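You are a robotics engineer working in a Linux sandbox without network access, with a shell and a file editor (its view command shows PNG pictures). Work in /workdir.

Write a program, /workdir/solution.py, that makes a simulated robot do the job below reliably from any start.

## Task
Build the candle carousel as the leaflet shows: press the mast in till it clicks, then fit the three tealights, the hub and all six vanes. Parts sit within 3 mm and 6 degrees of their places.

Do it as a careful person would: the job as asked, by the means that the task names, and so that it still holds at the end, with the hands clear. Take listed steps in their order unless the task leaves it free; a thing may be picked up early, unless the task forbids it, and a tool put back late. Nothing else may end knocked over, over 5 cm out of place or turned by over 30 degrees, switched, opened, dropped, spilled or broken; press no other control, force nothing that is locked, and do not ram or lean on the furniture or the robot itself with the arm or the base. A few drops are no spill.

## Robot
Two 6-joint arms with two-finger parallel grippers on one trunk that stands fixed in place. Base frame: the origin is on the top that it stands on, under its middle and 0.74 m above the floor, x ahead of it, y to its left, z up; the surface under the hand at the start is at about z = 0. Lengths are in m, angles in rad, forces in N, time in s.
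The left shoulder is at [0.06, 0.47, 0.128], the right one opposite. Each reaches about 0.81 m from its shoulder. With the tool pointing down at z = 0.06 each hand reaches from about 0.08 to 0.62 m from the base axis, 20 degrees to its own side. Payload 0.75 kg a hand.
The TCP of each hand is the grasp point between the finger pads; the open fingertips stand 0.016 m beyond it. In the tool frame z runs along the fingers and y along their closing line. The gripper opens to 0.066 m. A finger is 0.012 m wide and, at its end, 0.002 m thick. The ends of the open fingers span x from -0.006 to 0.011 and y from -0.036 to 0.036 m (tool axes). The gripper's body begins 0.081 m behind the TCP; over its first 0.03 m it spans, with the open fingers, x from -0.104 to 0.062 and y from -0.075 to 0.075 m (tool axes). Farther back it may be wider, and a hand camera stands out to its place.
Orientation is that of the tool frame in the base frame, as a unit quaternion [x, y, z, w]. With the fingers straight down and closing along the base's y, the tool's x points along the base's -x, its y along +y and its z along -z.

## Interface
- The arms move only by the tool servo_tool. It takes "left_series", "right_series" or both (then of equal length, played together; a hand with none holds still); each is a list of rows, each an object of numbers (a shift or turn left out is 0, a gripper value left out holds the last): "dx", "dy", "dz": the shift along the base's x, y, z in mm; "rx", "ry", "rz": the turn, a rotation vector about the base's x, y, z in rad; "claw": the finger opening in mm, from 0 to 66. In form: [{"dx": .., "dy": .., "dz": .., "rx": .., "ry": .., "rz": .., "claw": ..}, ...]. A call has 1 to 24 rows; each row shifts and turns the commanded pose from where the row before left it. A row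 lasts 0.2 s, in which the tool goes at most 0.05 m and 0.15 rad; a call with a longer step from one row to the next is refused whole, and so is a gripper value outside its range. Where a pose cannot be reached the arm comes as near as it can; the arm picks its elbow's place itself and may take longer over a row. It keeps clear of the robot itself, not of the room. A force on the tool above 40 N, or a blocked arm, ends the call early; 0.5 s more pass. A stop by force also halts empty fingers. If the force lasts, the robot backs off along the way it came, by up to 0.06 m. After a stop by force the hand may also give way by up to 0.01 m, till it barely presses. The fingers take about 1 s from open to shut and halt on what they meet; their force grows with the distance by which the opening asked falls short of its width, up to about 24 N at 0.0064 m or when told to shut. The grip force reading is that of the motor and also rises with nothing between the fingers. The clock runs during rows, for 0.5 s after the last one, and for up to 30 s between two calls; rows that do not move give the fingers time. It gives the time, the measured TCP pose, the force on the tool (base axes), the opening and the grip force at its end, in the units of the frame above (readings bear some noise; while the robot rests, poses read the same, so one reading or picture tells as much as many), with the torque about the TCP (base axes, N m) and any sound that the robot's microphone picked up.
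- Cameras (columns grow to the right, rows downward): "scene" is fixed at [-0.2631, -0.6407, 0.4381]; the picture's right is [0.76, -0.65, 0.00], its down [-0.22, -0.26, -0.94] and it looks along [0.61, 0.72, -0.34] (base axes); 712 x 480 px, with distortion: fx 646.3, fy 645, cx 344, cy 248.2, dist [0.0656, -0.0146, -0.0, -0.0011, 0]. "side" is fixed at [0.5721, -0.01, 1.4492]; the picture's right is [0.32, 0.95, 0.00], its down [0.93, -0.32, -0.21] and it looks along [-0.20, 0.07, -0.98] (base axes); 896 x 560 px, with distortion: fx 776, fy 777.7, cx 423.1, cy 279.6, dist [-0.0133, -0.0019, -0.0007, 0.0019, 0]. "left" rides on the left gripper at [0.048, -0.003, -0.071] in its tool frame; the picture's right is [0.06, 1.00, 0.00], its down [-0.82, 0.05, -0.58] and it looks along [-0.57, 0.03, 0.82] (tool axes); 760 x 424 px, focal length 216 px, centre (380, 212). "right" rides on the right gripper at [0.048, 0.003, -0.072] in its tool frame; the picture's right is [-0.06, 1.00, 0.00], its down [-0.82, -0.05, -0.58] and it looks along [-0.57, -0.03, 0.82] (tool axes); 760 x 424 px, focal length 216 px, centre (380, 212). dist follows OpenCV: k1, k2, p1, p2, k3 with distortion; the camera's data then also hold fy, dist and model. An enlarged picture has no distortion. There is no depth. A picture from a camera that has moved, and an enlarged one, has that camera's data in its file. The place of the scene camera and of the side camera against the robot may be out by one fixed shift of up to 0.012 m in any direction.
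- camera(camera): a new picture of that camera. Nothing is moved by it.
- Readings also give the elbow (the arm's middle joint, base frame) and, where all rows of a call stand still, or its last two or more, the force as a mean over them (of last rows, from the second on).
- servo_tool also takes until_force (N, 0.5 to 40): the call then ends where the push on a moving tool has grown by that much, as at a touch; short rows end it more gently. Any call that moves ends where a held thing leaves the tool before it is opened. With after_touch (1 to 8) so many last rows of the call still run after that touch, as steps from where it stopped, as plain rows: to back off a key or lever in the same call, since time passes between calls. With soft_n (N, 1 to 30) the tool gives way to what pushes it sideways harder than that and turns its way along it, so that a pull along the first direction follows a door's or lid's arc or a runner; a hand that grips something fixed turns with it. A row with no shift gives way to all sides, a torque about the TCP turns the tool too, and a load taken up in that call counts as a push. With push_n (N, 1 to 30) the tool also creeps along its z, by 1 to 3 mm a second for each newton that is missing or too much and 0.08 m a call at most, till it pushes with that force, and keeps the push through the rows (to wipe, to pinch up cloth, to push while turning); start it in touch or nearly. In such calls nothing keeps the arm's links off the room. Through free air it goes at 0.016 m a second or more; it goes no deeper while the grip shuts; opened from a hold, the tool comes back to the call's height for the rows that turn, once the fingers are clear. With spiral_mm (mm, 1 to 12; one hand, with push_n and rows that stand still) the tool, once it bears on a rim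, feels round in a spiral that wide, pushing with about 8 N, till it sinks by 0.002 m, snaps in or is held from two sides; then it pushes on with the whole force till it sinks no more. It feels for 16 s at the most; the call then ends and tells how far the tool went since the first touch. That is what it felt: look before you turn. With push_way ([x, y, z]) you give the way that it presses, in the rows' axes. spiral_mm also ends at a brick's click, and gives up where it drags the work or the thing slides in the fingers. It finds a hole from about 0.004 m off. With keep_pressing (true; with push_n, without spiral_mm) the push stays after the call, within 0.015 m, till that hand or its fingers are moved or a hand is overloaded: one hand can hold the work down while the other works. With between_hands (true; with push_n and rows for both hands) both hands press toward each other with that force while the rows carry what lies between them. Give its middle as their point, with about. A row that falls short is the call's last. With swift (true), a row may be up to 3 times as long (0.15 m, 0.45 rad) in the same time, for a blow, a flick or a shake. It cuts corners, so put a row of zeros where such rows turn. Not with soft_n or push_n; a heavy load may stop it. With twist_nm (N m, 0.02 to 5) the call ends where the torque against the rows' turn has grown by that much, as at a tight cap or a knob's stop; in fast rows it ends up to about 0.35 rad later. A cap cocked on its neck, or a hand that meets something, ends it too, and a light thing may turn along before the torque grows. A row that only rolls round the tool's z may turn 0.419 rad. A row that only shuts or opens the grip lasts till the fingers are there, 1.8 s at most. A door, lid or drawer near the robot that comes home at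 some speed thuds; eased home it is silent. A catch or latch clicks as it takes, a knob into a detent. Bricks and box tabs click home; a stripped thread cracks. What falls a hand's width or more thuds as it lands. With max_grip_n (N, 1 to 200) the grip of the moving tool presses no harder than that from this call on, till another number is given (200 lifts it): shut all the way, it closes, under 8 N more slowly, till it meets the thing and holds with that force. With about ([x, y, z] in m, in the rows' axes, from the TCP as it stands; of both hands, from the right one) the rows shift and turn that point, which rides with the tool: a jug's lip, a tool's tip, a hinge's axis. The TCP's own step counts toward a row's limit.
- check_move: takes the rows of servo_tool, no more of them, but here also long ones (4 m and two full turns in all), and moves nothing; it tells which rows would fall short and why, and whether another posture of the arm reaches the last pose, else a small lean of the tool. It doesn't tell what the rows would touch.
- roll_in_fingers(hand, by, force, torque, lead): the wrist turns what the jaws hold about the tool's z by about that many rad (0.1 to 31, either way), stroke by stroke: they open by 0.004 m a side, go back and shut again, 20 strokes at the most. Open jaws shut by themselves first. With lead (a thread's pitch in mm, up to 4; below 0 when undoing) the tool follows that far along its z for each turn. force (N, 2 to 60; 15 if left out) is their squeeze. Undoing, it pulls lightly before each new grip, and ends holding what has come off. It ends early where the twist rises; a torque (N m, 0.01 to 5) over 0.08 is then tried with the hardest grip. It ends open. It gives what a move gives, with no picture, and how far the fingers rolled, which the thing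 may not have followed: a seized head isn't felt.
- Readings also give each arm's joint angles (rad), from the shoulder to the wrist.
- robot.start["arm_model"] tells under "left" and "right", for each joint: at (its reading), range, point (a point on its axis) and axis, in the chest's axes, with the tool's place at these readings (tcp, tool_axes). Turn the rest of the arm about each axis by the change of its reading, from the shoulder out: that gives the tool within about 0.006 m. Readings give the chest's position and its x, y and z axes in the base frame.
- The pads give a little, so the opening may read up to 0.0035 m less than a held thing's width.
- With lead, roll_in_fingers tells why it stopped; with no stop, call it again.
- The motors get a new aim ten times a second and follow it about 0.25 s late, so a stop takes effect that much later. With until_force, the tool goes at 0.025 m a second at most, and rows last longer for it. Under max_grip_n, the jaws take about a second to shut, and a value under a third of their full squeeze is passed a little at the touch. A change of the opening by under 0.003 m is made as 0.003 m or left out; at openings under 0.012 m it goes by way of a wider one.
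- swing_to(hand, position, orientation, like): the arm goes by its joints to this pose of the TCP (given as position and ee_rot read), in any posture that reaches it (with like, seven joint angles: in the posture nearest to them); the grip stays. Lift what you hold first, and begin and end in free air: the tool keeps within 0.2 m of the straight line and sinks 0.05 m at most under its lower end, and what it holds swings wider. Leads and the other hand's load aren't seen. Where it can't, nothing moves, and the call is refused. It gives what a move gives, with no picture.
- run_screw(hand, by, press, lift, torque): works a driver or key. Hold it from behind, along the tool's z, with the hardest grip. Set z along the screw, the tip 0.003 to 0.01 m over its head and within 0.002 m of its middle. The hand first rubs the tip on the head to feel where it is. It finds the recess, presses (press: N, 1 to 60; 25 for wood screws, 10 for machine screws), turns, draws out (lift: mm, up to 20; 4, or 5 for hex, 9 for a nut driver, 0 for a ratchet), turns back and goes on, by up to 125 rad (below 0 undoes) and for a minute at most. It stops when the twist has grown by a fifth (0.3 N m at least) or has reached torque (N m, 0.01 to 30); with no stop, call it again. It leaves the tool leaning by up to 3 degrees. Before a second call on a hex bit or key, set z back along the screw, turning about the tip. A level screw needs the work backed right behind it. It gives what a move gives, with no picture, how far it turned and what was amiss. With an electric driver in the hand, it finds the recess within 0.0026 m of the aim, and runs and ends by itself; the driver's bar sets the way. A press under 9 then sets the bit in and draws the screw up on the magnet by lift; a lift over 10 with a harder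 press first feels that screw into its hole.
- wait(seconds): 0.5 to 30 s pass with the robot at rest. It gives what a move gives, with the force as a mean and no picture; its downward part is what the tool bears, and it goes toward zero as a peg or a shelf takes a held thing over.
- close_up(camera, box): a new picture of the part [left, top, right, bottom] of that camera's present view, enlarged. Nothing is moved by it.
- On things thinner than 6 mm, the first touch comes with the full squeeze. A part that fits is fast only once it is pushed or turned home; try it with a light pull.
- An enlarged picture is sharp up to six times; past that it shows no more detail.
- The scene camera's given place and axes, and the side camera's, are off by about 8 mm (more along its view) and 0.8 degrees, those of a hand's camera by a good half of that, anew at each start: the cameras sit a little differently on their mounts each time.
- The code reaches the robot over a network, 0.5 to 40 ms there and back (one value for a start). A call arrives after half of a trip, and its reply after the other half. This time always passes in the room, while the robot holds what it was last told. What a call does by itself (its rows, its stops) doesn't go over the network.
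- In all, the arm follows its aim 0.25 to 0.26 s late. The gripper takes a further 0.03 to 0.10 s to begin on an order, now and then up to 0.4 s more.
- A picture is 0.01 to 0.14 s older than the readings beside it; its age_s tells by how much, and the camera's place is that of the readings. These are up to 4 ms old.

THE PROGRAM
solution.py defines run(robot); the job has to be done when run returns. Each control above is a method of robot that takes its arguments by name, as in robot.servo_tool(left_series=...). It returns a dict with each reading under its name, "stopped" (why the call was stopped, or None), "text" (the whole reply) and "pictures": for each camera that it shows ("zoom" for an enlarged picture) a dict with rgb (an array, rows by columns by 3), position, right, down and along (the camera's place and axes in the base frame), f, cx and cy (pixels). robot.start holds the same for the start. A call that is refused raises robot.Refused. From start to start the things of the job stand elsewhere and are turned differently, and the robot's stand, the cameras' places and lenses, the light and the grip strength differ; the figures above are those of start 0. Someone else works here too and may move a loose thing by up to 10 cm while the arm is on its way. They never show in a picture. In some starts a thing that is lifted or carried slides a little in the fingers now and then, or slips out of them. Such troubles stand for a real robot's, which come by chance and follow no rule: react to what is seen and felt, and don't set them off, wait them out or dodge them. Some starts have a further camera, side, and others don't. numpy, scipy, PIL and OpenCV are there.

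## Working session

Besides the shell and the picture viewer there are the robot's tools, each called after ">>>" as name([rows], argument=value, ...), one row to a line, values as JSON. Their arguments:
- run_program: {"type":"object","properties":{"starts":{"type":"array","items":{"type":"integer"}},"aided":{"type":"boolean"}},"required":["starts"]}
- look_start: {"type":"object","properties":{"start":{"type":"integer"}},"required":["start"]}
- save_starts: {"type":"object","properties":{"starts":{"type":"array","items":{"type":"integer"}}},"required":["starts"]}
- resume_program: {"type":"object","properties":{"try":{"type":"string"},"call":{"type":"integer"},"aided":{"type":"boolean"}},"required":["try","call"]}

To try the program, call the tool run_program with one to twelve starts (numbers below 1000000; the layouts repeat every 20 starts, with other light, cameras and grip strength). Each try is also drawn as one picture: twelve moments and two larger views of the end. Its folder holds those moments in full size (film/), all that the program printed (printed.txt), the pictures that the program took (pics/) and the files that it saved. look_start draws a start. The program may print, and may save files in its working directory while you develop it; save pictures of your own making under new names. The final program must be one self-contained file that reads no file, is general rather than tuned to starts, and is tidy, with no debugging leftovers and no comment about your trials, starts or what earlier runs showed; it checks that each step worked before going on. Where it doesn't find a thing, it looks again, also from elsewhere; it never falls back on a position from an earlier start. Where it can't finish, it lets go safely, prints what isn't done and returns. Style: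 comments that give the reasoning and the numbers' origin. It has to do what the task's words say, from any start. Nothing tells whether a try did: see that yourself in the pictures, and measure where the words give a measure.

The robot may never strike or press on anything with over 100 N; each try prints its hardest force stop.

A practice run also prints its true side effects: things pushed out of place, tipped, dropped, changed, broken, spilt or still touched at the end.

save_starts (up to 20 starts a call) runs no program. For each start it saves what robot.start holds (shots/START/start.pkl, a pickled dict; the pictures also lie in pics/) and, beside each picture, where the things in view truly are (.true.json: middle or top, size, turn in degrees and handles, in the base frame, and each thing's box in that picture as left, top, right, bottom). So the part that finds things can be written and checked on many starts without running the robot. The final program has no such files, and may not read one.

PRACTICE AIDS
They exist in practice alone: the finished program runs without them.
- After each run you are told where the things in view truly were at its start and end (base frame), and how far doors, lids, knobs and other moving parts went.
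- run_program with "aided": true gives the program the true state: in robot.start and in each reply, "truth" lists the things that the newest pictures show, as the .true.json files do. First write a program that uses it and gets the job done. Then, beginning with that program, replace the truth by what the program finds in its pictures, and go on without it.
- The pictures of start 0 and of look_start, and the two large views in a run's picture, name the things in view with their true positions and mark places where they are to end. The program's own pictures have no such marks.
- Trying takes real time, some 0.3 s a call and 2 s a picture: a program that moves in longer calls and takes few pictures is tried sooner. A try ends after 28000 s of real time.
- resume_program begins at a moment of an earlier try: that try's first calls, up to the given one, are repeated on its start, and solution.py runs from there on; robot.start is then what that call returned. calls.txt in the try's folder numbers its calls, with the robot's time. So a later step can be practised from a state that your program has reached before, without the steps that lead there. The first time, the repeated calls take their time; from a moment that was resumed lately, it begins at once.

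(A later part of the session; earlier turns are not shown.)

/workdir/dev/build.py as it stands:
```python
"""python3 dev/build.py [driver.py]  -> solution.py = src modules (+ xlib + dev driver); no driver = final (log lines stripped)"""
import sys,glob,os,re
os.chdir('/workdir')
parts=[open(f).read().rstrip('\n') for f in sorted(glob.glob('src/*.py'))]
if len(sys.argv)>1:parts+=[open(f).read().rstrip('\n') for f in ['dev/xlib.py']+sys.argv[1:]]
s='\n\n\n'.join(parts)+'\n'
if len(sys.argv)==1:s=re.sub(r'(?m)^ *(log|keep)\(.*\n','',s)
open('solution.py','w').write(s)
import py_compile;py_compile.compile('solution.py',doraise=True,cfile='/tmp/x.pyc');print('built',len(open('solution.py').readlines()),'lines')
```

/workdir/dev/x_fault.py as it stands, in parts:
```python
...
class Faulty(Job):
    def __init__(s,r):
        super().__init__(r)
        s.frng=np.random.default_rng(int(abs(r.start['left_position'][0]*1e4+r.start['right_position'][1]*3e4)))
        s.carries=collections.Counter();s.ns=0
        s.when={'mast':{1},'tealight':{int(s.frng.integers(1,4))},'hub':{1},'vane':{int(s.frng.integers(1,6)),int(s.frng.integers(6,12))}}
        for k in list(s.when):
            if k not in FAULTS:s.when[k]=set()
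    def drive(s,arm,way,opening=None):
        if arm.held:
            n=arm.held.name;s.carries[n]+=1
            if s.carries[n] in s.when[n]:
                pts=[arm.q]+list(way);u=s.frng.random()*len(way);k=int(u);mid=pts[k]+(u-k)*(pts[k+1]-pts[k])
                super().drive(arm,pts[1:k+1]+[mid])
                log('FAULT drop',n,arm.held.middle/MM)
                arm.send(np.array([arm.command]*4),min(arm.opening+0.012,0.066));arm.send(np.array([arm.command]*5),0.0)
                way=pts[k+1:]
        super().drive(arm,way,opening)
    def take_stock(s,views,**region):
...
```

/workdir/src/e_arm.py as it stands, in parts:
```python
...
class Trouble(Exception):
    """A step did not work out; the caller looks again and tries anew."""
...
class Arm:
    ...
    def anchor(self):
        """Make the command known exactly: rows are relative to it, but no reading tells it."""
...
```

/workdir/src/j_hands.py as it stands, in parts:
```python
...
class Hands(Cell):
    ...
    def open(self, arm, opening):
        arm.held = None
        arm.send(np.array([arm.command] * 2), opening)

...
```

```bash
cd /workdir; python3 - <<'E'
s=open('dev/x_fault.py').read()
s=s.replace("                way=pts[k+1:]\n","                arm.anchor();raise Trouble('a move was cut short: forced drop')\n")
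s=s.replace("'vane':{int(s.frng.integers(1,6)),int(s.frng.integers(6,12))}","'vane':{int(s.frng.integers(1,12))}")
s=s.replace("'hub':{1}","'hub':{1,2}")
open('dev/x_fault.py','w').write(s)
E
python3 dev/build.py dev/x_fault.py; cat src/g_finding.py src/f_scene.py
```

```text
built 3095 lines
# --------------------------------------------------------------------------
# Finding loose parts, however they lie
# --------------------------------------------------------------------------

# The colour that gives a part away, the middle of that colour on it, and the least vote that a real one gets.
LOOKS = {"vane": (PINK, apply(PETAL, [0.035, 0, 0]), 0.3), "hub": (WOOD, 0.012 * Z, 0.25),
         "mast": (WOOD, 0.06 * Z, 0.2), "tealight": (RED, 0.01 * Z, 0.2)}


def silhouettes(view, things, margin):
    """A mask of where some things show in a view, grown by `margin` pixels."""
    mask = np.zeros(view.size[::-1], np.uint8)
    for thing in things:
        for solid in thing.shape.opaque:
            pixels, depth = view.project(apply(thing.pose, solid.corners))
            if depth.min() > 0.003:
                outline = cv2.convexHull(np.clip(pixels, -2e4, 2e4).round().astype(np.int32))
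                cv2.fillConvexPoly(mask, outline, 1)
    return cv2.dilate(mask, np.ones((2 * margin + 1,) * 2, np.uint8)).astype(np.float32)


class Votes:
    """For each small cube over the table: how much it looks pink, wooden or red from all sides.

    A view votes +1 where it sees the colour and -1 where it sees the bare
    board or table through the cube, so only the parts themselves stay positive.
    """

    CELL = 0.0025
    CHANNEL = {PINK: 0, WOOD: 1, BRASS: 1, GREY: 1, RED: 2, WICK: 2}

    def __init__(self, views, scene, known, low=(-0.42, -0.58), high=(0.2, 0.58, 0.065)):
        self.origin = np.r_[low, -2 * self.CELL]
        nx, ny, nz = self.size = np.ceil((high - self.origin) / self.CELL).astype(int)
        self.cubes = np.zeros((nz, ny, nx, 4), np.float32)
        for view in views:
            self.add(view, scene, known)
        self.cubes /= self.cubes[..., 3:] + 0.3     # a cube that few views show stays near 0
        self.cubes[[0, -1]] = self.cubes[:, [0, -1]] = self.cubes[:, :, [0, -1]] = 0    # these stand for all beyond
        # The fourth channel now takes the distance from what a part can rest on.
        points = np.stack(np.meshgrid(np.arange(nx), np.arange(ny), [0]), -1)[:, :, 0] * self.CELL + self.origin
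        blocks = [(np.abs(points[..., :2] - s.centre[:2]) - np.ptp(s.corners, axis=0)[:2] / 2).max(-1)
                  for s in BLOCKS.solids]
        holes = [(np.abs(points[..., :2] - np.array(at) * MM)).max(-1) for at in HOLDERS + [STAND]]
        blocks = np.maximum(np.min(blocks, axis=0), 6 * MM - np.min(holes, axis=0))
        for layer in self.cubes:
            layer[..., 3] = np.minimum(scene.floor_gap(points), np.maximum(blocks, points[..., 2] - HOLDER_TOP * MM))
            # The parts printed on the leaflet are none, nor is the wooden floor beyond the table.
            layer[(leaflet_gap(points) < -0.01) | (np.abs(points[..., :2]) > TABLE_HALF + 0.02).any(-1), :3] = 0
            points[..., 2] += self.CELL
        for thing in known:
            (x, y, z), distance = self.around(thing, 5)
            self.cubes[z, y, x, 3] = np.minimum(self.cubes[z, y, x, 3], distance)

    def around(self, thing, margin):
        """The indices of the cubes in a box round a thing, and their distances from it."""
        corners = (apply(thing.pose, thing.shape.corners) - self.origin) / self.CELL
        low, high = np.maximum(corners.min(0) - margin, 0), np.minimum(corners.max(0) + margin + 1, self.size)
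        index = np.stack(np.meshgrid(*map(np.arange, low.astype(int), high.astype(int))), -1).reshape(-1, 3)
        return index.T, thing.shape.distance(apply(inverse(thing.pose), index * self.CELL + self.origin))

    def add(self, view, scene, known):
        rays = view.rays(np.stack(np.meshgrid(*map(np.arange, view.size)), -1))
        # Near, steep views count most. Level ones not at all, which also drops what lies behind the camera.
        weight = np.minimum(0.25 * np.maximum(-rays[..., 2], 0) / view.pose[2, 3], 1) ** 2 * (rays[..., 2] < -0.3)
        weight *= 1 - silhouettes(view, view.blockers, 2)
        unexplained = 1 - silhouettes(view, [scene.blocks] + known, 1)
        bare = np.maximum(view.mask(TEAL), view.mask(WHITE)) * (1 - silhouettes(view, [scene.base], 1))
        votes = [view.mask(colour) * unexplained - bare for colour in (PINK, WOOD, RED)]
        votes[0] += view.mask(PINK) * (1 - unexplained) * (1 - silhouettes(view, known, 1))
        votes = (np.dstack(votes + [np.full_like(bare, 255)]) * weight[..., None] / 255).astype(np.float32)
        lens = np.array([[view.f, 0, view.middle[0]], [0, view.f, view.middle[1]], [0, 0, 1]])
        to_pixels = lens @ inverse(view.pose)[:3] @ frame(self.CELL * np.eye(3), self.origin)
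        for k, layer in enumerate(self.cubes):
            plane = np.c_[to_pixels[:, :2], to_pixels[:, 2:] @ [k, 1]]
            layer += cv2.warpPerspective(votes, plane, layer.shape[1::-1], flags=cv2.INTER_LINEAR | cv2.WARP_INVERSE_MAP)
        view.forget()

    def at(self, points):
        index = np.clip(np.rint((points - self.origin) / self.CELL).astype(int), 0, self.size - 1)
        return self.cubes[index[..., 2], index[..., 1], index[..., 0]]

    def score(self, shape, poses):
        """Mean vote over a shape's skin, less what it sinks into its support or floats above it."""
        points, _, colours = shape.skin(6, True)
        channels = np.array([self.CHANNEL[c] for c in colours])
        shares = 1 / (np.bincount(channels)[channels] * len(set(channels)))
        cubes = self.at(points @ np.swapaxes(poses[:, :3, :3], 1, 2) + poses[:, None, :3, 3])
        gap = cubes[..., 3].min(1)
        return cubes[:, np.arange(len(points)), channels] @ shares - 0.04 * np.maximum(np.abs(gap) / MM - 2.5, 0)

    def overhang(self, thing):
        """How far the middle of a thing's skin lies beyond all the points that it rests on."""
        points = apply(thing.pose, thing.shape.skin(3)[0])
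        gaps = self.at(points)[:, 3]
        levers = points.mean(0) - points[gaps < gaps.min() + 3 * MM]
        return max(0, *((levers @ heading(azimuth)).min() for azimuth in range(0, 360, 20)))

    def peaks(self, colour, count):
        """The middles of the strongest patches of a colour."""
        positive = np.maximum(self.cubes[..., self.CHANNEL[colour]] - 0.15, 0) * (self.cubes[..., 3] > 0)
        plan, found = cv2.GaussianBlur(positive.sum(0), (0, 0), 3), []
        for _ in range(count):
            y, x = np.unravel_index(np.argmax(plan), plan.shape)
            if plan[y, x] < 0.05:
                break
            column = positive[:, max(y - 3, 0):y + 4, max(x - 3, 0):x + 4].sum((1, 2)) + 1e-6
            found.append(np.array([x, y, column @ np.arange(len(column)) / column.sum()]) * self.CELL + self.origin)
            cv2.circle(plan, (int(x), int(y)), 11, 0, -1)
        return found

    def erase(self, thing):
        """Take back the votes that a found thing accounts for."""
        index, distance = self.around(thing, 3)
        x, y, z = index[:, distance < 3 * MM]
        self.cubes[z, y, x, :3] = np.minimum(self.cubes[z, y, x, :3], 0)

    def poses(self, shape, middle, peak, upright):
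        """The best few, distinct poses of a shape whose coloured `middle` is near a peak."""
        rng = np.random.default_rng(0)
        count = 3000
        # Half the guesses lie any way at all, the others about level.
        lean = rng.normal(size=(count, 3)) * [0.15, 0.15, 0] + (shape is MAST) * math.pi / 2 * X
        lean[::2, 0] += (not upright) * rng.uniform(-math.pi, math.pi, count // 2)
        spin = rng.uniform(-math.pi, math.pi, (2, count))
        R = about(2, spin[0]) @ Rotation.from_rotvec(lean).as_matrix() @ about(2, spin[1] * (shape is not VANE))
        places = peak + rng.normal(size=(count, 3)) * 4 * MM
        if shape is MAST:       # the peak may be anywhere along it
            places += R[:, :, 2] * rng.uniform(-0.06, 0.06, (count, 1))

        def scored(R, places):
            poses = np.tile(np.eye(4), (len(R), 1, 1))
            poses[:, :3, :3], poses[:, :3, 3] = R, places - R @ middle
            return poses, self.score(shape, poses) - upright * np.maximum(0.95 - R[:, 2, 2], 0) * 5

        best = np.argsort(-scored(R, places)[1])[:40]
        for size, families in zip(np.geomspace(1, 0.15, 10), (40, 40, 30, 30, 20, 20, 14, 14, 14, 14)):
            best = np.repeat(best[:families], 24)
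            steps = rng.normal(size=(len(best), 6)) * size * (np.arange(len(best)) % 24 > 0)[:, None]
            R = Rotation.from_rotvec(0.13 * steps[:, 3:]).as_matrix() @ R[best]
            places = places[best] + 2.5 * MM * steps[:, :3]
            poses, scores = scored(R, places)
            best = scores.reshape(-1, 24).argmax(1) + 24 * np.arange(families)
            best = best[np.argsort(-scores[best])]
        distinct = []
        for k in best[scores[best] > scores[best[0]] - 0.12]:
            if all(pose_change(shape, poses[k], other)[1] > 15 * DEG for other in distinct):
                distinct.append(poses[k])
        return distinct[:4], scores[best[0]]


def pose_change(shape, a, b):
    """How far a shape moves, and how far it turns, leaving out turns that make no difference."""
    distance = np.linalg.norm(apply(a, shape.datum) - apply(b, shape.datum))
    if shape in (HUB, MAST):
        return distance, math.acos(np.clip(a[:3, 2] @ b[:3, 2], -1, 1))
    return distance, apart(a, b)[1]


def settled(shape, pose, margin=0.0):
    """A part stood on its flat foot where it is: on the board (grown by a margin), on the table, or aslant on both."""
    middle, upright = apply(pose, shape.centre), level(pose)[:3, :3]
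    skin, pose = shape.skin(1.5)[0], level(pose)
    for _ in range(3):
        ground = apply(pose, skin[skin[:, 2] < 0.1 * MM])
        ground[:, 2] = BOARD_TOP * np.all(np.abs(ground[:, :2]) < BOARD_HALF + margin, axis=1)
        # It comes to rest on that face of the ground's hull which lies under its middle.
        faces = ConvexHull(np.vstack([ground, middle - Z])).equations
        faces = faces[faces[:, 2] > 0.5]
        heights = (shape.centre[2] - faces[:, :2] @ middle[:2] - faces[:, 3]) / faces[:, 2]
        R = swing(Z, faces[np.argmin(heights), :3]) @ upright
        pose = frame(R, np.r_[middle[:2], heights.min()] - R @ shape.centre)
    return pose


def candidates(shape, rough, upright):
    """The ways in which a part may stand or lie at some rough poses."""
    if shape is MAST:
        # The votes can't tell its ends apart, and hardly where along its axis it is.
        ways_round = np.eye(4), shift(z=0.135) @ turn(X, math.pi)
        return [pose @ shift(z=along) @ way for pose in rough[:2] for way in ways_round for along in (0, -0.009, 0.009)]
    if shape is HUB and not upright:
        # Nor on which side of the disc the knob is.
        ways_up = np.eye(4), shift(z=HUB_TOP * MM) @ turn(X, math.pi)
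        return [pose @ way @ turn(Z, spin * DEG) for pose in rough[:2] for way in ways_up for spin in (0, 20, 40)]
    if not upright:
        return rough
    # The votes can't tell where the hub's slots are, nor surely which bulge of a heart is its point,
    # nor whether a foot that is within 3 mm of the board's edge rests on it.
    rough, spins = (rough[:1], (0, 15, 30, 45)) if shape is HUB else (rough[:3], (0, 120, 240))
    poses = []
    for pose, spin, margin in itertools.product(rough, spins, (0, -3 * MM, 3 * MM)):
        pose = settled(shape, pose @ turn(Z, spin * DEG), margin)
        if all(apart(pose, other)[1] > 6 * DEG for other in poses):
            poses.append(pose)
    return poses


def best_views(views, thing, others, count):
    """The views that show most of a thing."""
    points = apply(thing.pose, thing.shape.outposts())

    def worth(view):
        pixels, depth = view.project(points)
        seen = view.inside(pixels, depth)
        return view.unhidden(points[seen], others).sum() * view.f / np.linalg.norm(points[0] - view.pose[:3, 3])

    worths = np.array([worth(view) for view in views])
    return [views[k] for k in np.argsort(-worths)[:count] if worths[k] > 0.25 * worths.max()]


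def best_fit(name, poses, upright, views, votes, others):
    """Of some rough poses, the one that fits the pictures' edges best: (fit, thing)."""
    shape, belief, ranked = SHAPES[name], prior(3 * MM, 0.15), []
    for pose in candidates(shape, poses, upright):
        if upright:
            height, lean = (1 * MM, 2 * DEG) if tilt(pose) > DEG else (0.3 * MM, 0.5 * DEG)
            belief = prior([3 * MM, 3 * MM, height], [lean, lean, 0.15])
        thing = Thing(name, shape, pose)
        pairs = [(view, thing) for view in best_views(views, thing, others, 5)]
        fit = fit_edges(pairs, [thing], others, (4, 3, 2, 1.5), belief)
        thing.information = fit.information + belief
        # From above, a hub that rests on its knob looks like one that leans on nothing.
        unsteady = 0.02 * votes.overhang(thing) / MM if shape is HUB and not upright else 0
        ranked.append((fit.agreement + votes.score(shape, thing.pose[None])[0] - unsteady, fit, thing))
    log(name, np.array([r[0] for r in ranked]), "share %.2f" % max(ranked, key=lambda r: r[0])[1].share, thing.pose[:3, 3] / MM)
    return max(ranked, key=lambda entry: entry[0])[1:]


def find_parts(views, scene, wanted, known, **region):
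    """Things of the wanted {name: count} that the views show beside the known ones, and places worth a closer look."""
    votes, found = Votes(views, scene, known, **region), []
    # Tealights and the hub look much alike any way up; they are sought fallen only if none stands.
    for name, upright in (("tealight", True), ("vane", False), ("hub", True), ("mast", False), ("hub", False),
                          ("tealight", False)):
        shape, (colour, middle, least) = SHAPES[name], LOOKS[name]
        count = wanted.get(name, 0) - sum(thing.name == name for thing in found)
        peaks = votes.peaks(colour, 2 * count + 2) if count else []
        guesses = [(*votes.poses(shape, middle, peak, upright), peak) for peak in peaks]
        for _ in range(3 * len(guesses)):
            if not count or not guesses:
                break
            poses, score, peak = guesses.pop(np.argmax([guess[1] for guess in guesses]))
            if score < least:
                break
            # A part found meanwhile may have taken this guess's votes.
            if votes.score(shape, poses[0][None])[0] < score - 0.05:
                guesses.append((*votes.poses(shape, middle, peak, upright), peak))
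                continue
            fit, thing = best_fit(name, poses, upright, views, votes, scene.fixed + known + found)
            if fit.share > shape.least_share:
                found.append(thing)
                votes.erase(thing)
                count -= 1
    colours = {LOOKS[name][0] for name, count in wanted.items() if count > sum(thing.name == name for thing in found)}
    return found, [peak for colour in colours for peak in votes.peaks(colour, 2)]
# --------------------------------------------------------------------------
# What stands where, how near an arm comes to it, and routes around it
# --------------------------------------------------------------------------

ROUTE_MARGIN = 0.016
ROWS_PER_RAD = np.array([11, 11, 10, 7, 7, 7])      # roughly, from the row limits and each joint's lever
# Balls (link, x, y, z, radius in mm) that cover an arm; those of the fingers move with the opening.
ARM_BALLS = ([(0, 0, 0, 200, 40), (0, 30, 0, 290, 50), (1, 0, 0, 0, 55), (2, 0, 0, 0, 45)]
             + [(1, 0, 0, z, 42) for z in (60, 120, 180, 240)]
             + [(3, 0, 0, -160, 45), (3, -4, 0, -125, 42), (3, 51, 0, -86, 20), (3, -80, 0, -111, 38)]
             + [(3, x, y, -94, 27) for x in (-22, 14) for y in (-58, -20, 20, 58)])
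LINK_BALLS = 9     # the first nine are the arm without its hand
FINGER_BALLS = [(3, 2, 10, 7), (2, 5, 0, 9), (1, 9, -13, 13), (0, 13, -30, 19), (-12, 18, -54, 18), (14, 18, -54, 18),
                (1, 19, -72, 22)]


def arm_balls(arm, q, opening=None, loaded=True):
    """Centres and radii of the balls around an arm and what it holds, for stacked angles."""
    half = (arm.opening if opening is None else opening) / 2 / MM
    balls = ARM_BALLS + [(3, x, side * (y + half), z, r) for x, y, z, r in FINGER_BALLS for side in (1, -1)]
    if arm.held and loaded:
        balls = balls + [(3, *point, 4) for point in apply(arm.grip, arm.held.shape.outposts()) / MM]
    balls = np.array(balls, float)
    poses = links(arm.calibration.base, q)[..., balls[:, 0].astype(int), :3, :]
    return (poses @ np.c_[balls[:, 1:4] * MM, np.ones(len(balls))][..., None])[..., 0], balls[:, 4] * MM


def leaflet_gap(points):
    """Distance from the leaflet, which leans away by 30 degrees behind the board, wherever along it it stands."""
    x, y, z = np.moveaxis(points, -1, 0)
    return np.maximum(np.maximum((0.165 - x) * 0.87 + z * 0.49, z - 0.27), np.abs(y) - 0.27)


class Scene:
    def __init__(self, arms):
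        self.arms = arms
        self.board = Thing("board", BOARD, np.eye(4))
        self.blocks = Thing("blocks", BLOCKS, np.eye(4))
        self.base = Thing("base", BASE, BASE_POSE)
        self.parts = [Thing("mast", MAST, shift(STAND[0] * MM, STAND[1] * MM, 0.013))]      # first sought in its stand
        self._cloud = None, None
        self.rng = np.random.default_rng(0)

    @property
    def fixed(self):
        return [self.board, self.blocks, self.base]

    @property
    def things(self):
        return self.fixed + self.parts

    def seated(self, name):
        return [p for p in self.parts if p.name == name and p.seat]

    def loose(self, name=None):
        return [p for p in self.standing()[1:] if name in (None, p.name) and not p.seat]

    def rotor(self):
        """The hub on its needle, and the vanes that turn with it."""
        return self.seated("hub") + self.seated("vane")

    def reseat(self):
        """Put what is assembled back on its true place, which the last look may have seen a millimetre off."""
        self.base.pose = BASE_POSE
        for part in self.seated("mast") + self.seated("tealight") + self.rotor():
            part.pose = part.seat.pose

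    def spin_rotor(self, angle):
        seat = self.seated("hub")[0].seat
        seat.local = seat.local @ turn(Z, angle)
        self.reseat()

    def note_spin(self):
        """Take the hub's turn, as just seen, for that of its seat."""
        hub = self.seated("hub")[0]
        hub.seat.local = shift(*hub.seat.local[:3, 3]) @ turn(Z, yaw(hub.pose))

    def standing(self):
        """The small things that are in nobody's hand."""
        return [self.blocks] + [p for p in self.parts if all(p is not arm.held for arm in self.arms)]

    def floor_gap(self, points):
        """Distance from the table, the board and the base."""
        z = points[..., 2]
        board = np.maximum((np.abs(points[..., :2]) - BOARD_HALF).max(-1), z - BOARD_TOP)
        base = np.maximum(np.linalg.norm(points[..., :2] - self.base.pose[:2, 3], axis=-1) - BASE_RADIUS * MM,
                          z - BOARD_TOP - BASE_HEIGHT * MM)
        return np.minimum(np.minimum(z, board), base)

    def room_gap(self, points):
        """Distance from all big things: also the leaflet, the walls, the robot's trunk and the arms' feet."""
        walls = (TABLE_HALF[1] + 0.005 - np.abs(points[..., 1]), TABLE_HALF[0] - points[..., 0])
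        gap = np.min([self.floor_gap(points), leaflet_gap(points), *walls], axis=0)
        feet = [arm.calibration.base[:2, 3] for arm in self.arms]
        posts = [(foot, radius, top) for foot in feet for radius, top in ((0.112, 0.025), (0.08, 0.17))]
        for centre, radius, top in posts + [(sum(feet) / 2 - [0.06, 0], 0.055, 1.0)]:
            away = np.linalg.norm(points[..., :2] - centre, axis=-1) - radius
            gap = np.minimum(gap, np.maximum(away, points[..., 2] - top))
        return gap

    def cloud(self):
        standing = self.standing()
        key = b"".join(t.pose.tobytes() for t in standing)
        if key != self._cloud[0]:
            self._cloud = key, cKDTree(np.vstack([apply(t.pose, t.shape.skin(4)[0]) for t in standing]))
        return self._cloud[1]

    def arm_gap(self, arm, q, opening=None, other=True, loaded=True):
        """How near the whole arm comes to anything, for stacked angles; coarse and on the safe side."""
        centres, radii = arm_balls(arm, q, opening, loaded)
        gaps = np.minimum(self.room_gap(centres), 0.1)
        low = centres[..., 2] - radii < 0.24
        gaps[low] = np.minimum(gaps[low], self.cloud().query(centres[low], distance_upper_bound=0.08)[0] - 1 * MM)
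        gaps = np.minimum((gaps - radii).min(-1), self_gap(q - arm.calibration.offsets) + ROUTE_MARGIN)
        if other:
            gaps = np.minimum(gaps, ball_gap(centres, radii, *arm_balls(arm.other, arm.other.q)))
        return gaps

    def link_gap(self, arm, q):
        """How near an arm comes to the room and the mast, leaving out its hand."""
        centres, radii = arm_balls(arm, q)
        centres, radii = centres[..., :LINK_BALLS, :], radii[:LINK_BALLS]
        return (np.minimum(self.room_gap(centres), self.cloud().query(centres)[0]) - radii).min(-1)

    def hand_gap(self, tool, opening, things):
        """How near a hand comes to the room and to some things; good to about a millimetre."""
        fingers = fingers_shape(round(opening / MM))
        corners = apply(tool, np.vstack([fingers.corners, GRIPPER.corners]))
        gap = min(self.room_gap(corners).min(), self.floor_gap(apply(tool, fingers.skin(9)[0])).min(), 0.03)
        back = inverse(tool)
        for thing in things:
            if gap < 0:
                break
            gap = min(gap, gap_to_hand(back @ thing.pose, thing.shape, fingers, gap))
        return gap

    def route(self, arm, goal, opening=None, other=True):
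        """Way points from where the arm is to the goal's angles; None if no way is found."""
        ends = np.array([arm.q, goal])
        end_balls = arm_balls(arm, ends, opening)[0]
        end_gaps = self.arm_gap(arm, ends, opening, other)

        def advance(a, b):
            """The last free angles on the straight way from a to b; b itself if all are free."""
            q = np.linspace(a, b, 3 + int(4 * np.linalg.norm((b - a) * ROWS_PER_RAD)))
            # Near its ends a route may be as tight as they are, but it has to get clear soon.
            away = np.linalg.norm(arm_balls(arm, q, opening)[0][:, None] - end_balls, axis=-1).max(-1)
            needed = np.minimum(ROUTE_MARGIN, (end_gaps - 1.5 * MM + 0.15 * away).min(-1))
            count = np.cumprod(self.arm_gap(arm, q, opening, other) >= needed).sum()
            return b if count == len(q) else q[max(count - 3, 0)]

        if advance(ends[0], goal) is goal:
            return [goal]
        # The obvious detours, up or back from either end, are tried first.
        detours = arm.angles(np.array([shift(z=up) @ pose @ shift(z=-back) for pose in arm.tool(ends) for up, back in
                                       ((0.03, 0), (0.07, 0), (0.13, 0), (0.2, 0), (0, 0.04), (0.06, 0.05), (0, 0.09))]))
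        detours = detours[~np.isnan(detours).any(1)]
        ways = []
        for _ in range(4):
            way = grow_trees(ends, self.rng.permutation(detours), advance, self.rng, 150 if ways else 500)
            if way:
                ways.append(straightened(straightened(way[::-1], advance)[::-1], advance))
        return min(ways, key=lambda way: sum(3 + np.linalg.norm(np.diff(way, axis=0) * ROWS_PER_RAD, axis=1)))[1:] if ways else None


def grow_trees(ends, detours, advance, rng, rounds):
    """A way between two sets of angles, by two random trees that grow toward each other (RRT-Connect)."""
    trees = [[[end]] for end in ends]       # each node is kept as the whole way to it

    def grow(tree, target):
        way = tree[np.argmin(np.linalg.norm((np.array([way[-1] for way in tree]) - target) * ROWS_PER_RAD, axis=1))]
        tree.append(way + [advance(way[-1], target)])
        return tree[-1]

    for count in range(rounds):
        tree, other = trees[count % 2], trees[1 - count % 2]
        if count // 2 < len(detours):
            target = detours[count // 2]
        else:
            around = tree[rng.integers(len(tree))][-1] if count % 4 < 2 else ends[0] + rng.random() * (ends[1] - ends[0])
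            target = around + rng.uniform(0.3, 1.6) * rng.normal([0, -0.15, -0.05, 0, 0, 0], [0.25, 0.25, 0.25, 0.2, 0.3, 0.2])
            target = np.clip(target, np.maximum(LOWEST + 2 * END_MARGIN, [-9, -9, 0.5, -9, 0.3, -9]), HIGHEST - 2 * END_MARGIN)
        way = grow(tree, target)
        rest = grow(other, way[-1])
        if rest[-1] is way[-1]:
            return (way + rest[-2::-1])[::1 - 2 * (count % 2)]
    return None


def straightened(way, advance):
    """A way with its corners cut: from each point on to the farthest one that can be reached straight."""
    points = [a + share * (b - a) for a, b in zip(way, way[1:]) for share in (0, 0.25, 0.5, 0.75)] + [way[-1]]
    kept = [0]
    while kept[-1] < len(points) - 1:
        kept.append(next(k for k in range(len(points) - 1, kept[-1], -1)
                         if k == kept[-1] + 1 or advance(points[kept[-1]], points[k]) is points[k]))
    return [points[k] for k in kept]


def ball_gap(centres, radii, other_centres, other_radii):
    square = (stack_dot(centres, centres)[..., None] + stack_dot(other_centres, other_centres)[..., None, :]
              - 2 * centres @ np.swapaxes(other_centres, -1, -2))
    return (np.sqrt(np.maximum(square, 0)) - radii[:, None] - other_radii).min((-1, -2))


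def gap_to_hand(pose, shape, fingers, enough):
    """Distance of a shape (posed in the tool frame) from the hand; `enough` if it is farther than that."""
    middle = np.array([-0.02, 0, -0.07])
    if np.linalg.norm(apply(pose, shape.centre) - middle) > shape.radius + 0.13 + enough:
        return enough
    points = apply(pose, np.vstack([shape.skin(3)[0], shape.corners]))
    gap = enough
    for hand, doubt in ((fingers, 0), (GRIPPER, 4 * MM)):     # the gripper's body is known less well
        reach = gap + doubt
        near = points[np.all((points > hand.corners.min(0) - reach) & (points < hand.corners.max(0) + reach), axis=1)]
        if len(near):
            gap = min(gap, hand.distance(near).min() - doubt)
    tips = fingers.corners[fingers.corners[:, 2] > 0]
    return min(gap, shape.distance(apply(inverse(pose), tips)).min())
```

>>> run_program(starts=[126,127,128,129,130,131,132,133,134,135], aided=true)

```text
start 126: the program ran to its end; ended at 940 s after 495 calls; force stops 0; side effects: carousel hub on the floor; picture: runs/034_start126/film.png
truly, at the start (base frame, m): red heart tealight middle [0.312, 0.403, 0.021], turned -161.0 degrees; red heart tealight middle [0.113, 0.245, 0.012], turned 101.0 degrees; red heart tealight middle [0.227, 0.192, 0.021], turned -19.0 degrees; fan hub middle [0.375, 0.311, 0.026], turned -174.0 degrees; petal vane middle [0.203, 0.047, 0.008], turned -88.0 degrees; petal vane middle [0.358, -0.096, 0.029], turned -90.0 degrees; petal vane middle [0.543, -0.061, 0.017], turned -85.0 degrees; petal vane middle [0.225, -0.233, 0.018], turned -10.0 degrees; petal vane middle [0.409, -0.221, 0.023], turned -147.0 degrees; petal vane middle [0.544, -0.198, 0.01], turned -105.0 degrees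; brass mast middle [0.443, 0.23, 0.088], turned -90.0 degrees; carousel base middle [0.363, 0.08, 0.019], turned -90.0 degrees; teal work board middle [0.373, 0.08, 0.014], turned -90.0 degrees; candle carousel leaflet middle [0.645, 0.097, 0.133], turned -90.0 degrees
truly, at the end (base frame, m): red heart tealight middle [0.395, 0.354, 0.023], turned 164.0 degrees; red heart tealight middle [0.389, 0.123, 0.035], turned 150.0 degrees; red heart tealight middle [0.313, 0.08, 0.035], turned -90.0 degrees; fan hub middle [-1.58, -1.726, -0.723], turned -168.0 degrees; petal vane middle [0.203, 0.047, 0.008], turned -88.0 degrees; petal vane middle [0.358, -0.096, 0.029], turned -90.0 degrees; petal vane middle [0.543, -0.061, 0.017], turned -85.0 degrees; petal vane middle [0.225, -0.233, 0.018], turned -10.0 degrees; petal vane middle [0.409, -0.221, 0.023], turned -147.0 degrees; petal vane middle [0.544, -0.198, 0.01], turned -105.0 degrees; brass mast middle [0.363, 0.08, 0.09], turned -131.0 degrees; carousel base middle [0.363, 0.08, 0.019], turned -90.0 degrees
Not done: 1 of 3 tealight(s) not fitted.
Not done: 1 of 1 hub(s) not fitted.
Not done: 6 of 6 vane(s) not fitted.

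start 127: the program ran to its end; ended at 893 s after 582 calls; force stops 0; side effects: none; picture: runs/034_start127/film.png
truly, at the start (base frame, m): red heart tealight middle [0.144, -0.078, 0.012], turned -174.0 degrees; red heart tealight middle [0.199, 0.052, 0.017], turned 73.0 degrees; red heart tealight middle [0.275, 0.324, 0.021], turned 37.0 degrees; fan hub middle [0.424, 0.323, 0.026], turned 48.0 degrees; petal vane middle [0.278, -0.197, 0.017], turned -23.0 degrees; petal vane middle [0.358, -0.195, 0.029], turned -90.0 degrees; petal vane middle [0.437, -0.149, 0.03], turned 25.0 degrees; petal vane middle [0.206, -0.297, 0.012], turned 1.0 degrees; petal vane middle [0.543, -0.357, 0.01], turned -117.0 degrees; petal vane middle [0.387, -0.326, 0.019], turned 161.0 degrees; brass mast middle [0.443, 0.13, 0.088], turned -90.0 degrees; carousel base middle [0.363, -0.02, 0.019], turned -90.0 degrees; teal work board middle [0.373, -0.02, 0.014], turned -90.0 degrees; candle carousel leaflet middle [0.649, -0.04, 0.133], turned -89.0 degrees
truly, at the end (base frame, m): red heart tealight middle [0.314, -0.021, 0.035], turned -90.0 degrees; red heart tealight middle [0.388, 0.024, 0.035], turned 150.0 degrees; red heart tealight middle [0.388, -0.062, 0.035], turned 30.0 degrees; fan hub middle [0.363, -0.02, 0.161], turned -129.0 degrees; petal vane middle [0.341, 0.037, 0.161], turned 111.0 degrees; petal vane middle [0.424, -0.029, 0.161], turned -9.0 degrees; petal vane middle [0.385, -0.077, 0.161], turned -69.0 degrees; petal vane middle [0.401, 0.028, 0.161], turned 51.0 degrees; petal vane middle [0.302, -0.01, 0.161], turned 171.0 degrees; petal vane middle [0.325, -0.068, 0.161], turned -129.0 degrees; brass mast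 middle [0.363, -0.02, 0.09], turned 79.0 degrees

start 128: the program ran to its end; ended at 945 s after 546 calls; force stops 0; side effects: none; picture: runs/034_start128/film.png
truly, at the start (base frame, m): red heart tealight middle [0.312, 0.23, 0.021], turned 159.0 degrees; red heart tealight middle [0.207, 0.019, 0.019], turned 103.0 degrees; red heart tealight middle [0.22, 0.192, 0.021], turned -121.0 degrees; fan hub middle [0.37, 0.357, 0.026], turned 119.0 degrees; petal vane middle [0.191, -0.265, 0.007], turned -111.0 degrees; petal vane middle [0.358, -0.196, 0.029], turned -90.0 degrees; petal vane middle [0.434, -0.174, 0.03], turned 168.0 degrees; petal vane middle [0.191, -0.123, 0.014], turned 148.0 degrees; petal vane middle [0.506, -0.296, 0.018], turned 90.0 degrees; petal vane middle [0.417, -0.376, 0.018], turned -141.0 degrees; brass mast middle [0.443, 0.13, 0.088], turned -90.0 degrees; carousel base middle [0.363, -0.02, 0.019], turned -90.0 degrees; teal work board middle [0.373, -0.02, 0.014], turned -90.0 degrees; candle carousel leaflet middle [0.64, -0.02, 0.133], turned -90.0 degrees
truly, at the end (base frame, m): red heart tealight middle [0.388, 0.022, 0.035], turned 150.0 degrees; red heart tealight middle [0.314, -0.021, 0.035], turned -90.0 degrees; red heart tealight middle [0.388, -0.063, 0.035], turned 30.0 degrees; fan hub middle [0.363, -0.02, 0.161], turned 33.0 degrees; petal vane middle [0.308, 0.007, 0.161], turned 153.0 degrees; petal vane middle [0.366, -0.081, 0.161], turned -87.0 degrees; petal vane middle [0.312, -0.054, 0.161], turned -147.0 degrees; petal vane middle [0.414, 0.014, 0.161], turned 33.0 degrees; petal vane middle [0.359, 0.041, 0.161], turned 93.0 degrees; petal vane middle [0.418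, -0.048, 0.161], turned -27.0 degrees; brass mast middle [0.363, -0.02, 0.09], turned -151.0 degrees

start 129: the program ran to its end; ended at 1250 s after 705 calls; force stops 0; side effects: none; picture: runs/034_start129/film.png
truly, at the start (base frame, m): red heart tealight middle [0.314, 0.326, 0.021], turned -172.0 degrees; red heart tealight middle [0.243, 0.198, 0.021], turned 84.0 degrees; red heart tealight middle [0.263, 0.47, 0.021], turned 111.0 degrees; fan hub middle [0.39, 0.39, 0.026], turned -36.0 degrees; petal vane middle [0.263, -0.155, 0.019], turned -178.0 degrees; petal vane middle [0.358, -0.096, 0.029], turned -90.0 degrees; petal vane middle [0.499, -0.082, 0.019], turned -110.0 degrees; petal vane middle [0.219, -0.287, 0.016], turned -40.0 degrees; petal vane middle [0.365, -0.266, 0.019], turned -67.0 degrees; petal vane middle [0.466, -0.253, 0.019], turned 103.0 degrees; brass mast middle [0.443, 0.23, 0.088], turned -90.0 degrees; carousel base middle [0.363, 0.08, 0.019], turned -90.0 degrees; teal work board middle [0.373, 0.08, 0.014], turned -90.0 degrees; candle carousel leaflet middle [0.645, 0.054, 0.133], turned -90.0 degrees
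truly, at the end (base frame, m): red heart tealight middle [0.388, 0.038, 0.035], turned 30.0 degrees; red heart tealight middle [0.314, 0.08, 0.035], turned -90.0 degrees; red heart tealight middle [0.389, 0.123, 0.035], turned 149.0 degrees; fan hub middle [0.363, 0.08, 0.161], turned -39.0 degrees; petal vane middle [0.42, 0.102, 0.161], turned 21.0 degrees; petal vane middle [0.352, 0.02, 0.161], turned -100.0 degrees; petal vane middle [0.315, 0.12, 0.161], turned 140.0 degrees; petal vane middle [0.41, 0.041, 0.161], turned -39.0 degrees; petal vane middle [0.305, 0.059, 0.161], turned -159.0 degrees; petal vane middle [0.373, 0.141, 0.161], turned 80.0 degrees; brass mast middle [0.363, 0.08, 0.09], turned -86.0 degrees; carousel base middle [0.363, 0.08, 0.019], turned -90.0 degrees

start 130: the program ran to its end; ended at 855 s after 577 calls; force stops 0; side effects: none; picture: runs/034_start130/film.png
truly, at the start (base frame, m): red heart tealight middle [0.26, 0.397, 0.021], turned -166.0 degrees; red heart tealight middle [0.162, -0.015, 0.012], turned -156.0 degrees; red heart tealight middle [0.203, 0.336, 0.018], turned 30.0 degrees; fan hub middle [0.459, 0.356, 0.026], turned 133.0 degrees; petal vane middle [0.284, -0.084, 0.019], turned -18.0 degrees; petal vane middle [0.447, -0.181, 0.015], turned -52.0 degrees; petal vane middle [0.491, 0.224, 0.019], turned 75.0 degrees; petal vane middle [0.292, -0.347, 0.019], turned -109.0 degrees; petal vane middle [0.342, -0.225, 0.023], turned -82.0 degrees; petal vane middle [0.452, -0.296, 0.019], turned 62.0 degrees; brass mast middle [0.443, 0.18, 0.088], turned -90.0 degrees; carousel base middle [0.363, 0.03, 0.019], turned -90.0 degrees; teal work board middle [0.373, 0.03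, 0.014], turned -90.0 degrees; candle carousel leaflet middle [0.64, 0.03, 0.133], turned -90.0 degrees
truly, at the end (base frame, m): red heart tealight middle [0.387, 0.074, 0.035], turned 151.0 degrees; red heart tealight middle [0.389, -0.012, 0.035], turned 30.0 degrees; red heart tealight middle [0.313, 0.029, 0.035], turned -91.0 degrees; fan hub middle [0.363, 0.03, 0.161], turned -3.0 degrees; petal vane middle [0.335, 0.084, 0.161], turned 117.0 degrees; petal vane middle [0.424, 0.026, 0.161], turned -3.0 degrees; petal vane middle [0.302, 0.033, 0.161], turned 177.0 degrees; petal vane middle [0.396, 0.081, 0.161], turned 57.0 degrees; petal vane middle [0.33, -0.022, 0.161], turned -123.0 degrees; petal vane middle [0.391, -0.025, 0.161], turned -63.0 degrees; brass mast middle [0.363, 0.03, 0.09], turned 177.0 degrees

start 131: the program ran to its end; ended at 750 s after 474 calls; force stops 1, the hardest at 40 N; side effects: none; picture: runs/034_start131/film.png
truly, at the start (base frame, m): red heart tealight middle [0.22, 0.034, 0.021], turned -121.0 degrees; red heart tealight middle [0.207, -0.034, 0.019], turned 144.0 degrees; red heart tealight middle [0.268, 0.32, 0.021], turned 42.0 degrees; fan hub middle [0.467, 0.288, 0.026], turned 25.0 degrees; petal vane middle [0.162, -0.294, 0.011], turned 144.0 degrees; petal vane middle [0.387, -0.208, 0.019], turned -3.0 degrees; petal vane middle [0.498, -0.183, 0.019], turned -64.0 degrees; petal vane middle [0.208, -0.379, 0.014], turned 146.0 degrees; petal vane middle [0.404, -0.383, 0.018], turned -3.0 degrees; petal vane middle [0.483, -0.298, 0.019], turned 135.0 degrees; brass mast middle [0.443, 0.13, 0.088], turned -90.0 degrees; carousel base middle [0.363, -0.02,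 0.019], turned -90.0 degrees; teal work board middle [0.373, -0.02, 0.014], turned -90.0 degrees; candle carousel leaflet middle [0.646, -0.008, 0.133], turned -89.0 degrees
truly, at the end (base frame, m): red heart tealight middle [0.389, -0.062, 0.035], turned 30.0 degrees; red heart tealight middle [0.314, -0.019, 0.035], turned -91.0 degrees; red heart tealight middle [0.389, 0.023, 0.035], turned 150.0 degrees; fan hub middle [0.419, 0.064, 0.025], turned 34.0 degrees; petal vane middle [0.162, -0.294, 0.011], turned 144.0 degrees; petal vane middle [0.387, -0.208, 0.019], turned -3.0 degrees; petal vane middle [0.498, -0.183, 0.019], turned -64.0 degrees; petal vane middle [0.208, -0.379, 0.014], turned 144.0 degrees; petal vane middle [0.404, -0.383, 0.018], turned -3.0 degrees; petal vane middle [0.483, -0.298, 0.019], turned 135.0 degrees; brass mast middle [0.363, -0.02, 0.09], turned 120.0 degrees
Not done: 1 of 1 hub(s) not fitted.
Not done: 6 of 6 vane(s) not fitted.

start 132: the program ran to its end; ended at 1204 s after 654 calls; force stops 0; side effects: none; picture: runs/034_start132/film.png
truly, at the start (base frame, m): red heart tealight middle [0.201, 0.192, 0.017], turned -84.0 degrees; red heart tealight middle [0.23, 0.031, 0.021], turned 94.0 degrees; red heart tealight middle [0.293, 0.327, 0.021], turned -54.0 degrees; fan hub middle [0.473, 0.203, 0.026], turned -167.0 degrees; petal vane middle [0.188, -0.094, 0.016], turned 110.0 degrees; petal vane middle [0.425, -0.209, 0.019], turned -27.0 degrees; petal vane middle [0.465, -0.154, 0.023], turned 159.0 degrees; petal vane middle [0.209, -0.33, 0.014], turned 161.0 degrees; petal vane middle [0.426, -0.367, 0.019], turned 86.0 degrees; petal vane middle [0.486, -0.412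, 0.014], turned -106.0 degrees; brass mast middle [0.443, 0.13, 0.088], turned -90.0 degrees; carousel base middle [0.363, -0.02, 0.019], turned -90.0 degrees; teal work board middle [0.373, -0.02, 0.014], turned -90.0 degrees; candle carousel leaflet middle [0.651, -0.021, 0.133], turned -90.0 degrees
truly, at the end (base frame, m): red heart tealight middle [0.313, -0.02, 0.035], turned -89.0 degrees; red heart tealight middle [0.271, 0.024, 0.027], turned 70.0 degrees; red heart tealight middle [0.388, 0.024, 0.035], turned 149.0 degrees; fan hub middle [0.363, -0.02, 0.161], turned 133.0 degrees; petal vane middle [0.322, 0.025, 0.161], turned 133.0 degrees; petal vane middle [0.303, -0.033, 0.161], turned -167.0 degrees; petal vane middle [0.344, -0.079, 0.161], turned -107.0 degrees; petal vane middle [0.382, 0.038, 0.161], turned 73.0 degrees; petal vane middle [0.405, -0.065, 0.161], turned -47.0 degrees; petal vane middle [0.423, -0.006, 0.161], turned 13.0 degrees; brass mast middle [0.363, -0.02, 0.09], turned -108.0 degrees
Not done: 1 of 3 tealight(s) not fitted.

start 133: the program ran to its end; ended at 833 s after 467 calls; force stops 0; side effects: carousel hub on the floor; picture: runs/034_start133/film.png
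truly, at the start (base frame, m): red heart tealight middle [0.204, 0.257, 0.018], turned 175.0 degrees; red heart tealight middle [0.116, 0.147, 0.012], turned -18.0 degrees; red heart tealight middle [0.26, 0.141, 0.021], turned -170.0 degrees; fan hub middle [0.456, 0.3, 0.026], turned -105.0 degrees; petal vane middle [0.204, -0.344, 0.012], turned -138.0 degrees; petal vane middle [0.358, -0.196, 0.029], turned -90.0 degrees; petal vane middle [0.436, -0.168, 0.029], turned -104.0 degrees; petal vane middle [0.2, -0.235, 0.012], turned -34.0 degrees; petal vane middle [0.358, -0.321, 0.029], turned -90.0 degrees; petal vane middle [0.445, -0.279, 0.02], turned -82.0 degrees; brass mast middle [0.443, 0.13, 0.088], turned -90.0 degrees; carousel base middle [0.363, -0.02, 0.019], turned -90.0 degrees; teal work board middle [0.373, -0.02, 0.014], turned -90.0 degrees; candle carousel leaflet middle [0.641, -0.023, 0.133], turned -90.0 degrees
truly, at the end (base frame, m): red heart tealight middle [0.389, -0.062, 0.035], turned 30.0 degrees; red heart tealight middle [0.387, 0.022, 0.035], turned 151.0 degrees; red heart tealight middle [0.313, -0.02, 0.035], turned -89.0 degrees; fan hub middle [0.396, -0.842, -0.712], turned -86.0 degrees; petal vane middle [0.203, -0.344, 0.011], turned -137.0 degrees; petal vane middle [0.358, -0.196, 0.029], turned -90.0 degrees; petal vane middle [0.436, -0.168, 0.029], turned -104.0 degrees; petal vane middle [0.2, -0.235, 0.012], turned -34.0 degrees; petal vane middle [0.358, -0.321, 0.029], turned -90.0 degrees; petal vane middle [0.445, -0.279, 0.02], turned -82.0 degrees; brass mast middle [0.363, -0.02, 0.09], turned 117.0 degrees
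Not done: 1 of 1 hub(s) not fitted.
Not done: 6 of 6 vane(s) not fitted.

start 134: the program ran to its end; ended at 657 s after 355 calls; force stops 0; side effects: none; picture: runs/034_start134/film.png
truly, at the start (base frame, m): red heart tealight middle [0.232, 0.32, 0.021], turned 32.0 degrees; red heart tealight middle [0.164, -0.07, 0.021], turned -171.0 degrees; red heart tealight middle [0.159, 0.17, 0.02], turned 34.0 degrees; fan hub middle [0.425, 0.175, 0.026], turned -167.0 degrees; petal vane middle [0.159, -0.306, 0.01], turned 69.0 degrees; petal vane middle [0.308, -0.245, 0.029], turned -90.0 degrees; petal vane middle [0.387, -0.191, 0.021], turned -4.0 degrees; petal vane middle [0.261, -0.436, 0.015], turned 99.0 degrees; petal vane middle [0.469, -0.311, 0.019], turned 168.0 degrees; petal vane middle [0.381, -0.415, 0.019], turned -134.0 degrees; brass mast middle [0.393, 0.08, 0.088], turned -90.0 degrees; carousel base middle [0.313, -0.07, 0.019], turned -90.0 degrees; teal work board middle [0.323, -0.07, 0.014], turned -90.0 degrees; candle carousel leaflet middle [0.603, -0.059, 0.133], turned -90.0 degrees
truly, at the end (base frame, m): red heart tealight middle [0.263, -0.07, 0.035], turned -90.0 degrees; red heart tealight middle [0.339, -0.027, 0.035], turned 150.0 degrees; red heart tealight middle [0.339, -0.112, 0.035], turned 30.0 degrees; fan hub middle [0.255, 0.089, 0.026], turned -26.0 degrees; petal vane middle [0.159, -0.306, 0.01], turned 69.0 degrees; petal vane middle [0.308, -0.245, 0.029], turned -90.0 degrees; petal vane middle [0.387, -0.191, 0.021], turned -4.0 degrees; petal vane middle [0.261, -0.436, 0.015], turned 99.0 degrees; petal vane middle [0.469, -0.311, 0.019], turned 168.0 degrees;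 petal vane middle [0.381, -0.415, 0.019], turned -134.0 degrees; brass mast middle [0.313, -0.07, 0.09], turned -147.0 degrees; carousel base middle [0.313, -0.07, 0.019], turned -90.0 degrees
Not done: 1 of 1 hub(s) not fitted.
Not done: 6 of 6 vane(s) not fitted.

start 135: the program ran to its end; ended at 1145 s after 673 calls; force stops 1, the hardest at 40 N; side effects: none; picture: runs/034_start135/film.png
truly, at the start (base frame, m): red heart tealight middle [0.237, 0.24, 0.021], turned 18.0 degrees; red heart tealight middle [0.233, 0.002, 0.021], turned -135.0 degrees; red heart tealight middle [0.305, 0.12, 0.021], turned -97.0 degrees; fan hub middle [0.411, 0.323, 0.026], turned 88.0 degrees; petal vane middle [0.225, -0.088, 0.02], turned 58.0 degrees; petal vane middle [0.428, 0.206, 0.018], turned 73.0 degrees; petal vane middle [0.502, -0.225, 0.019], turned -99.0 degrees; petal vane middle [0.178, -0.224, 0.008], turned -125.0 degrees; petal vane middle [0.31, -0.37, 0.019], turned 119.0 degrees; petal vane middle [0.438, -0.421, 0.014], turned -89.0 degrees; brass mast middle [0.443, 0.13, 0.088], turned -90.0 degrees; carousel base middle [0.363, -0.02, 0.019], turned -90.0 degrees; teal work board middle [0.373, -0.02, 0.014], turned -90.0 degrees; candle carousel leaflet middle [0.648, -0.029, 0.133], turned -90.0 degrees
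truly, at the end (base frame, m): red heart tealight middle [0.312, -0.019, 0.035], turned -90.0 degrees; red heart tealight middle [0.388, -0.063, 0.035], turned 30.0 degrees; red heart tealight middle [0.388, 0.024, 0.035], turned 150.0 degrees; fan hub middle [0.362, -0.02, 0.161], turned -141.0 degrees; petal vane middle [0.305, 0.002, 0.161], turned 159.0 degrees; petal vane middle [0.411, 0.018, 0.161], turned 39.0 degrees; petal vane middle [0.371, -0.081, 0.161], turned -81.0 degrees; petal vane middle [0.314, -0.058, 0.161], turned -141.0 degrees; petal vane middle [0.353, 0.041, 0.161], turned 99.0 degrees; petal vane middle [0.42, -0.043, 0.161], turned -21.0 degrees; brass mast middle [0.363, -0.02, 0.09], turned -145.0 degrees
```

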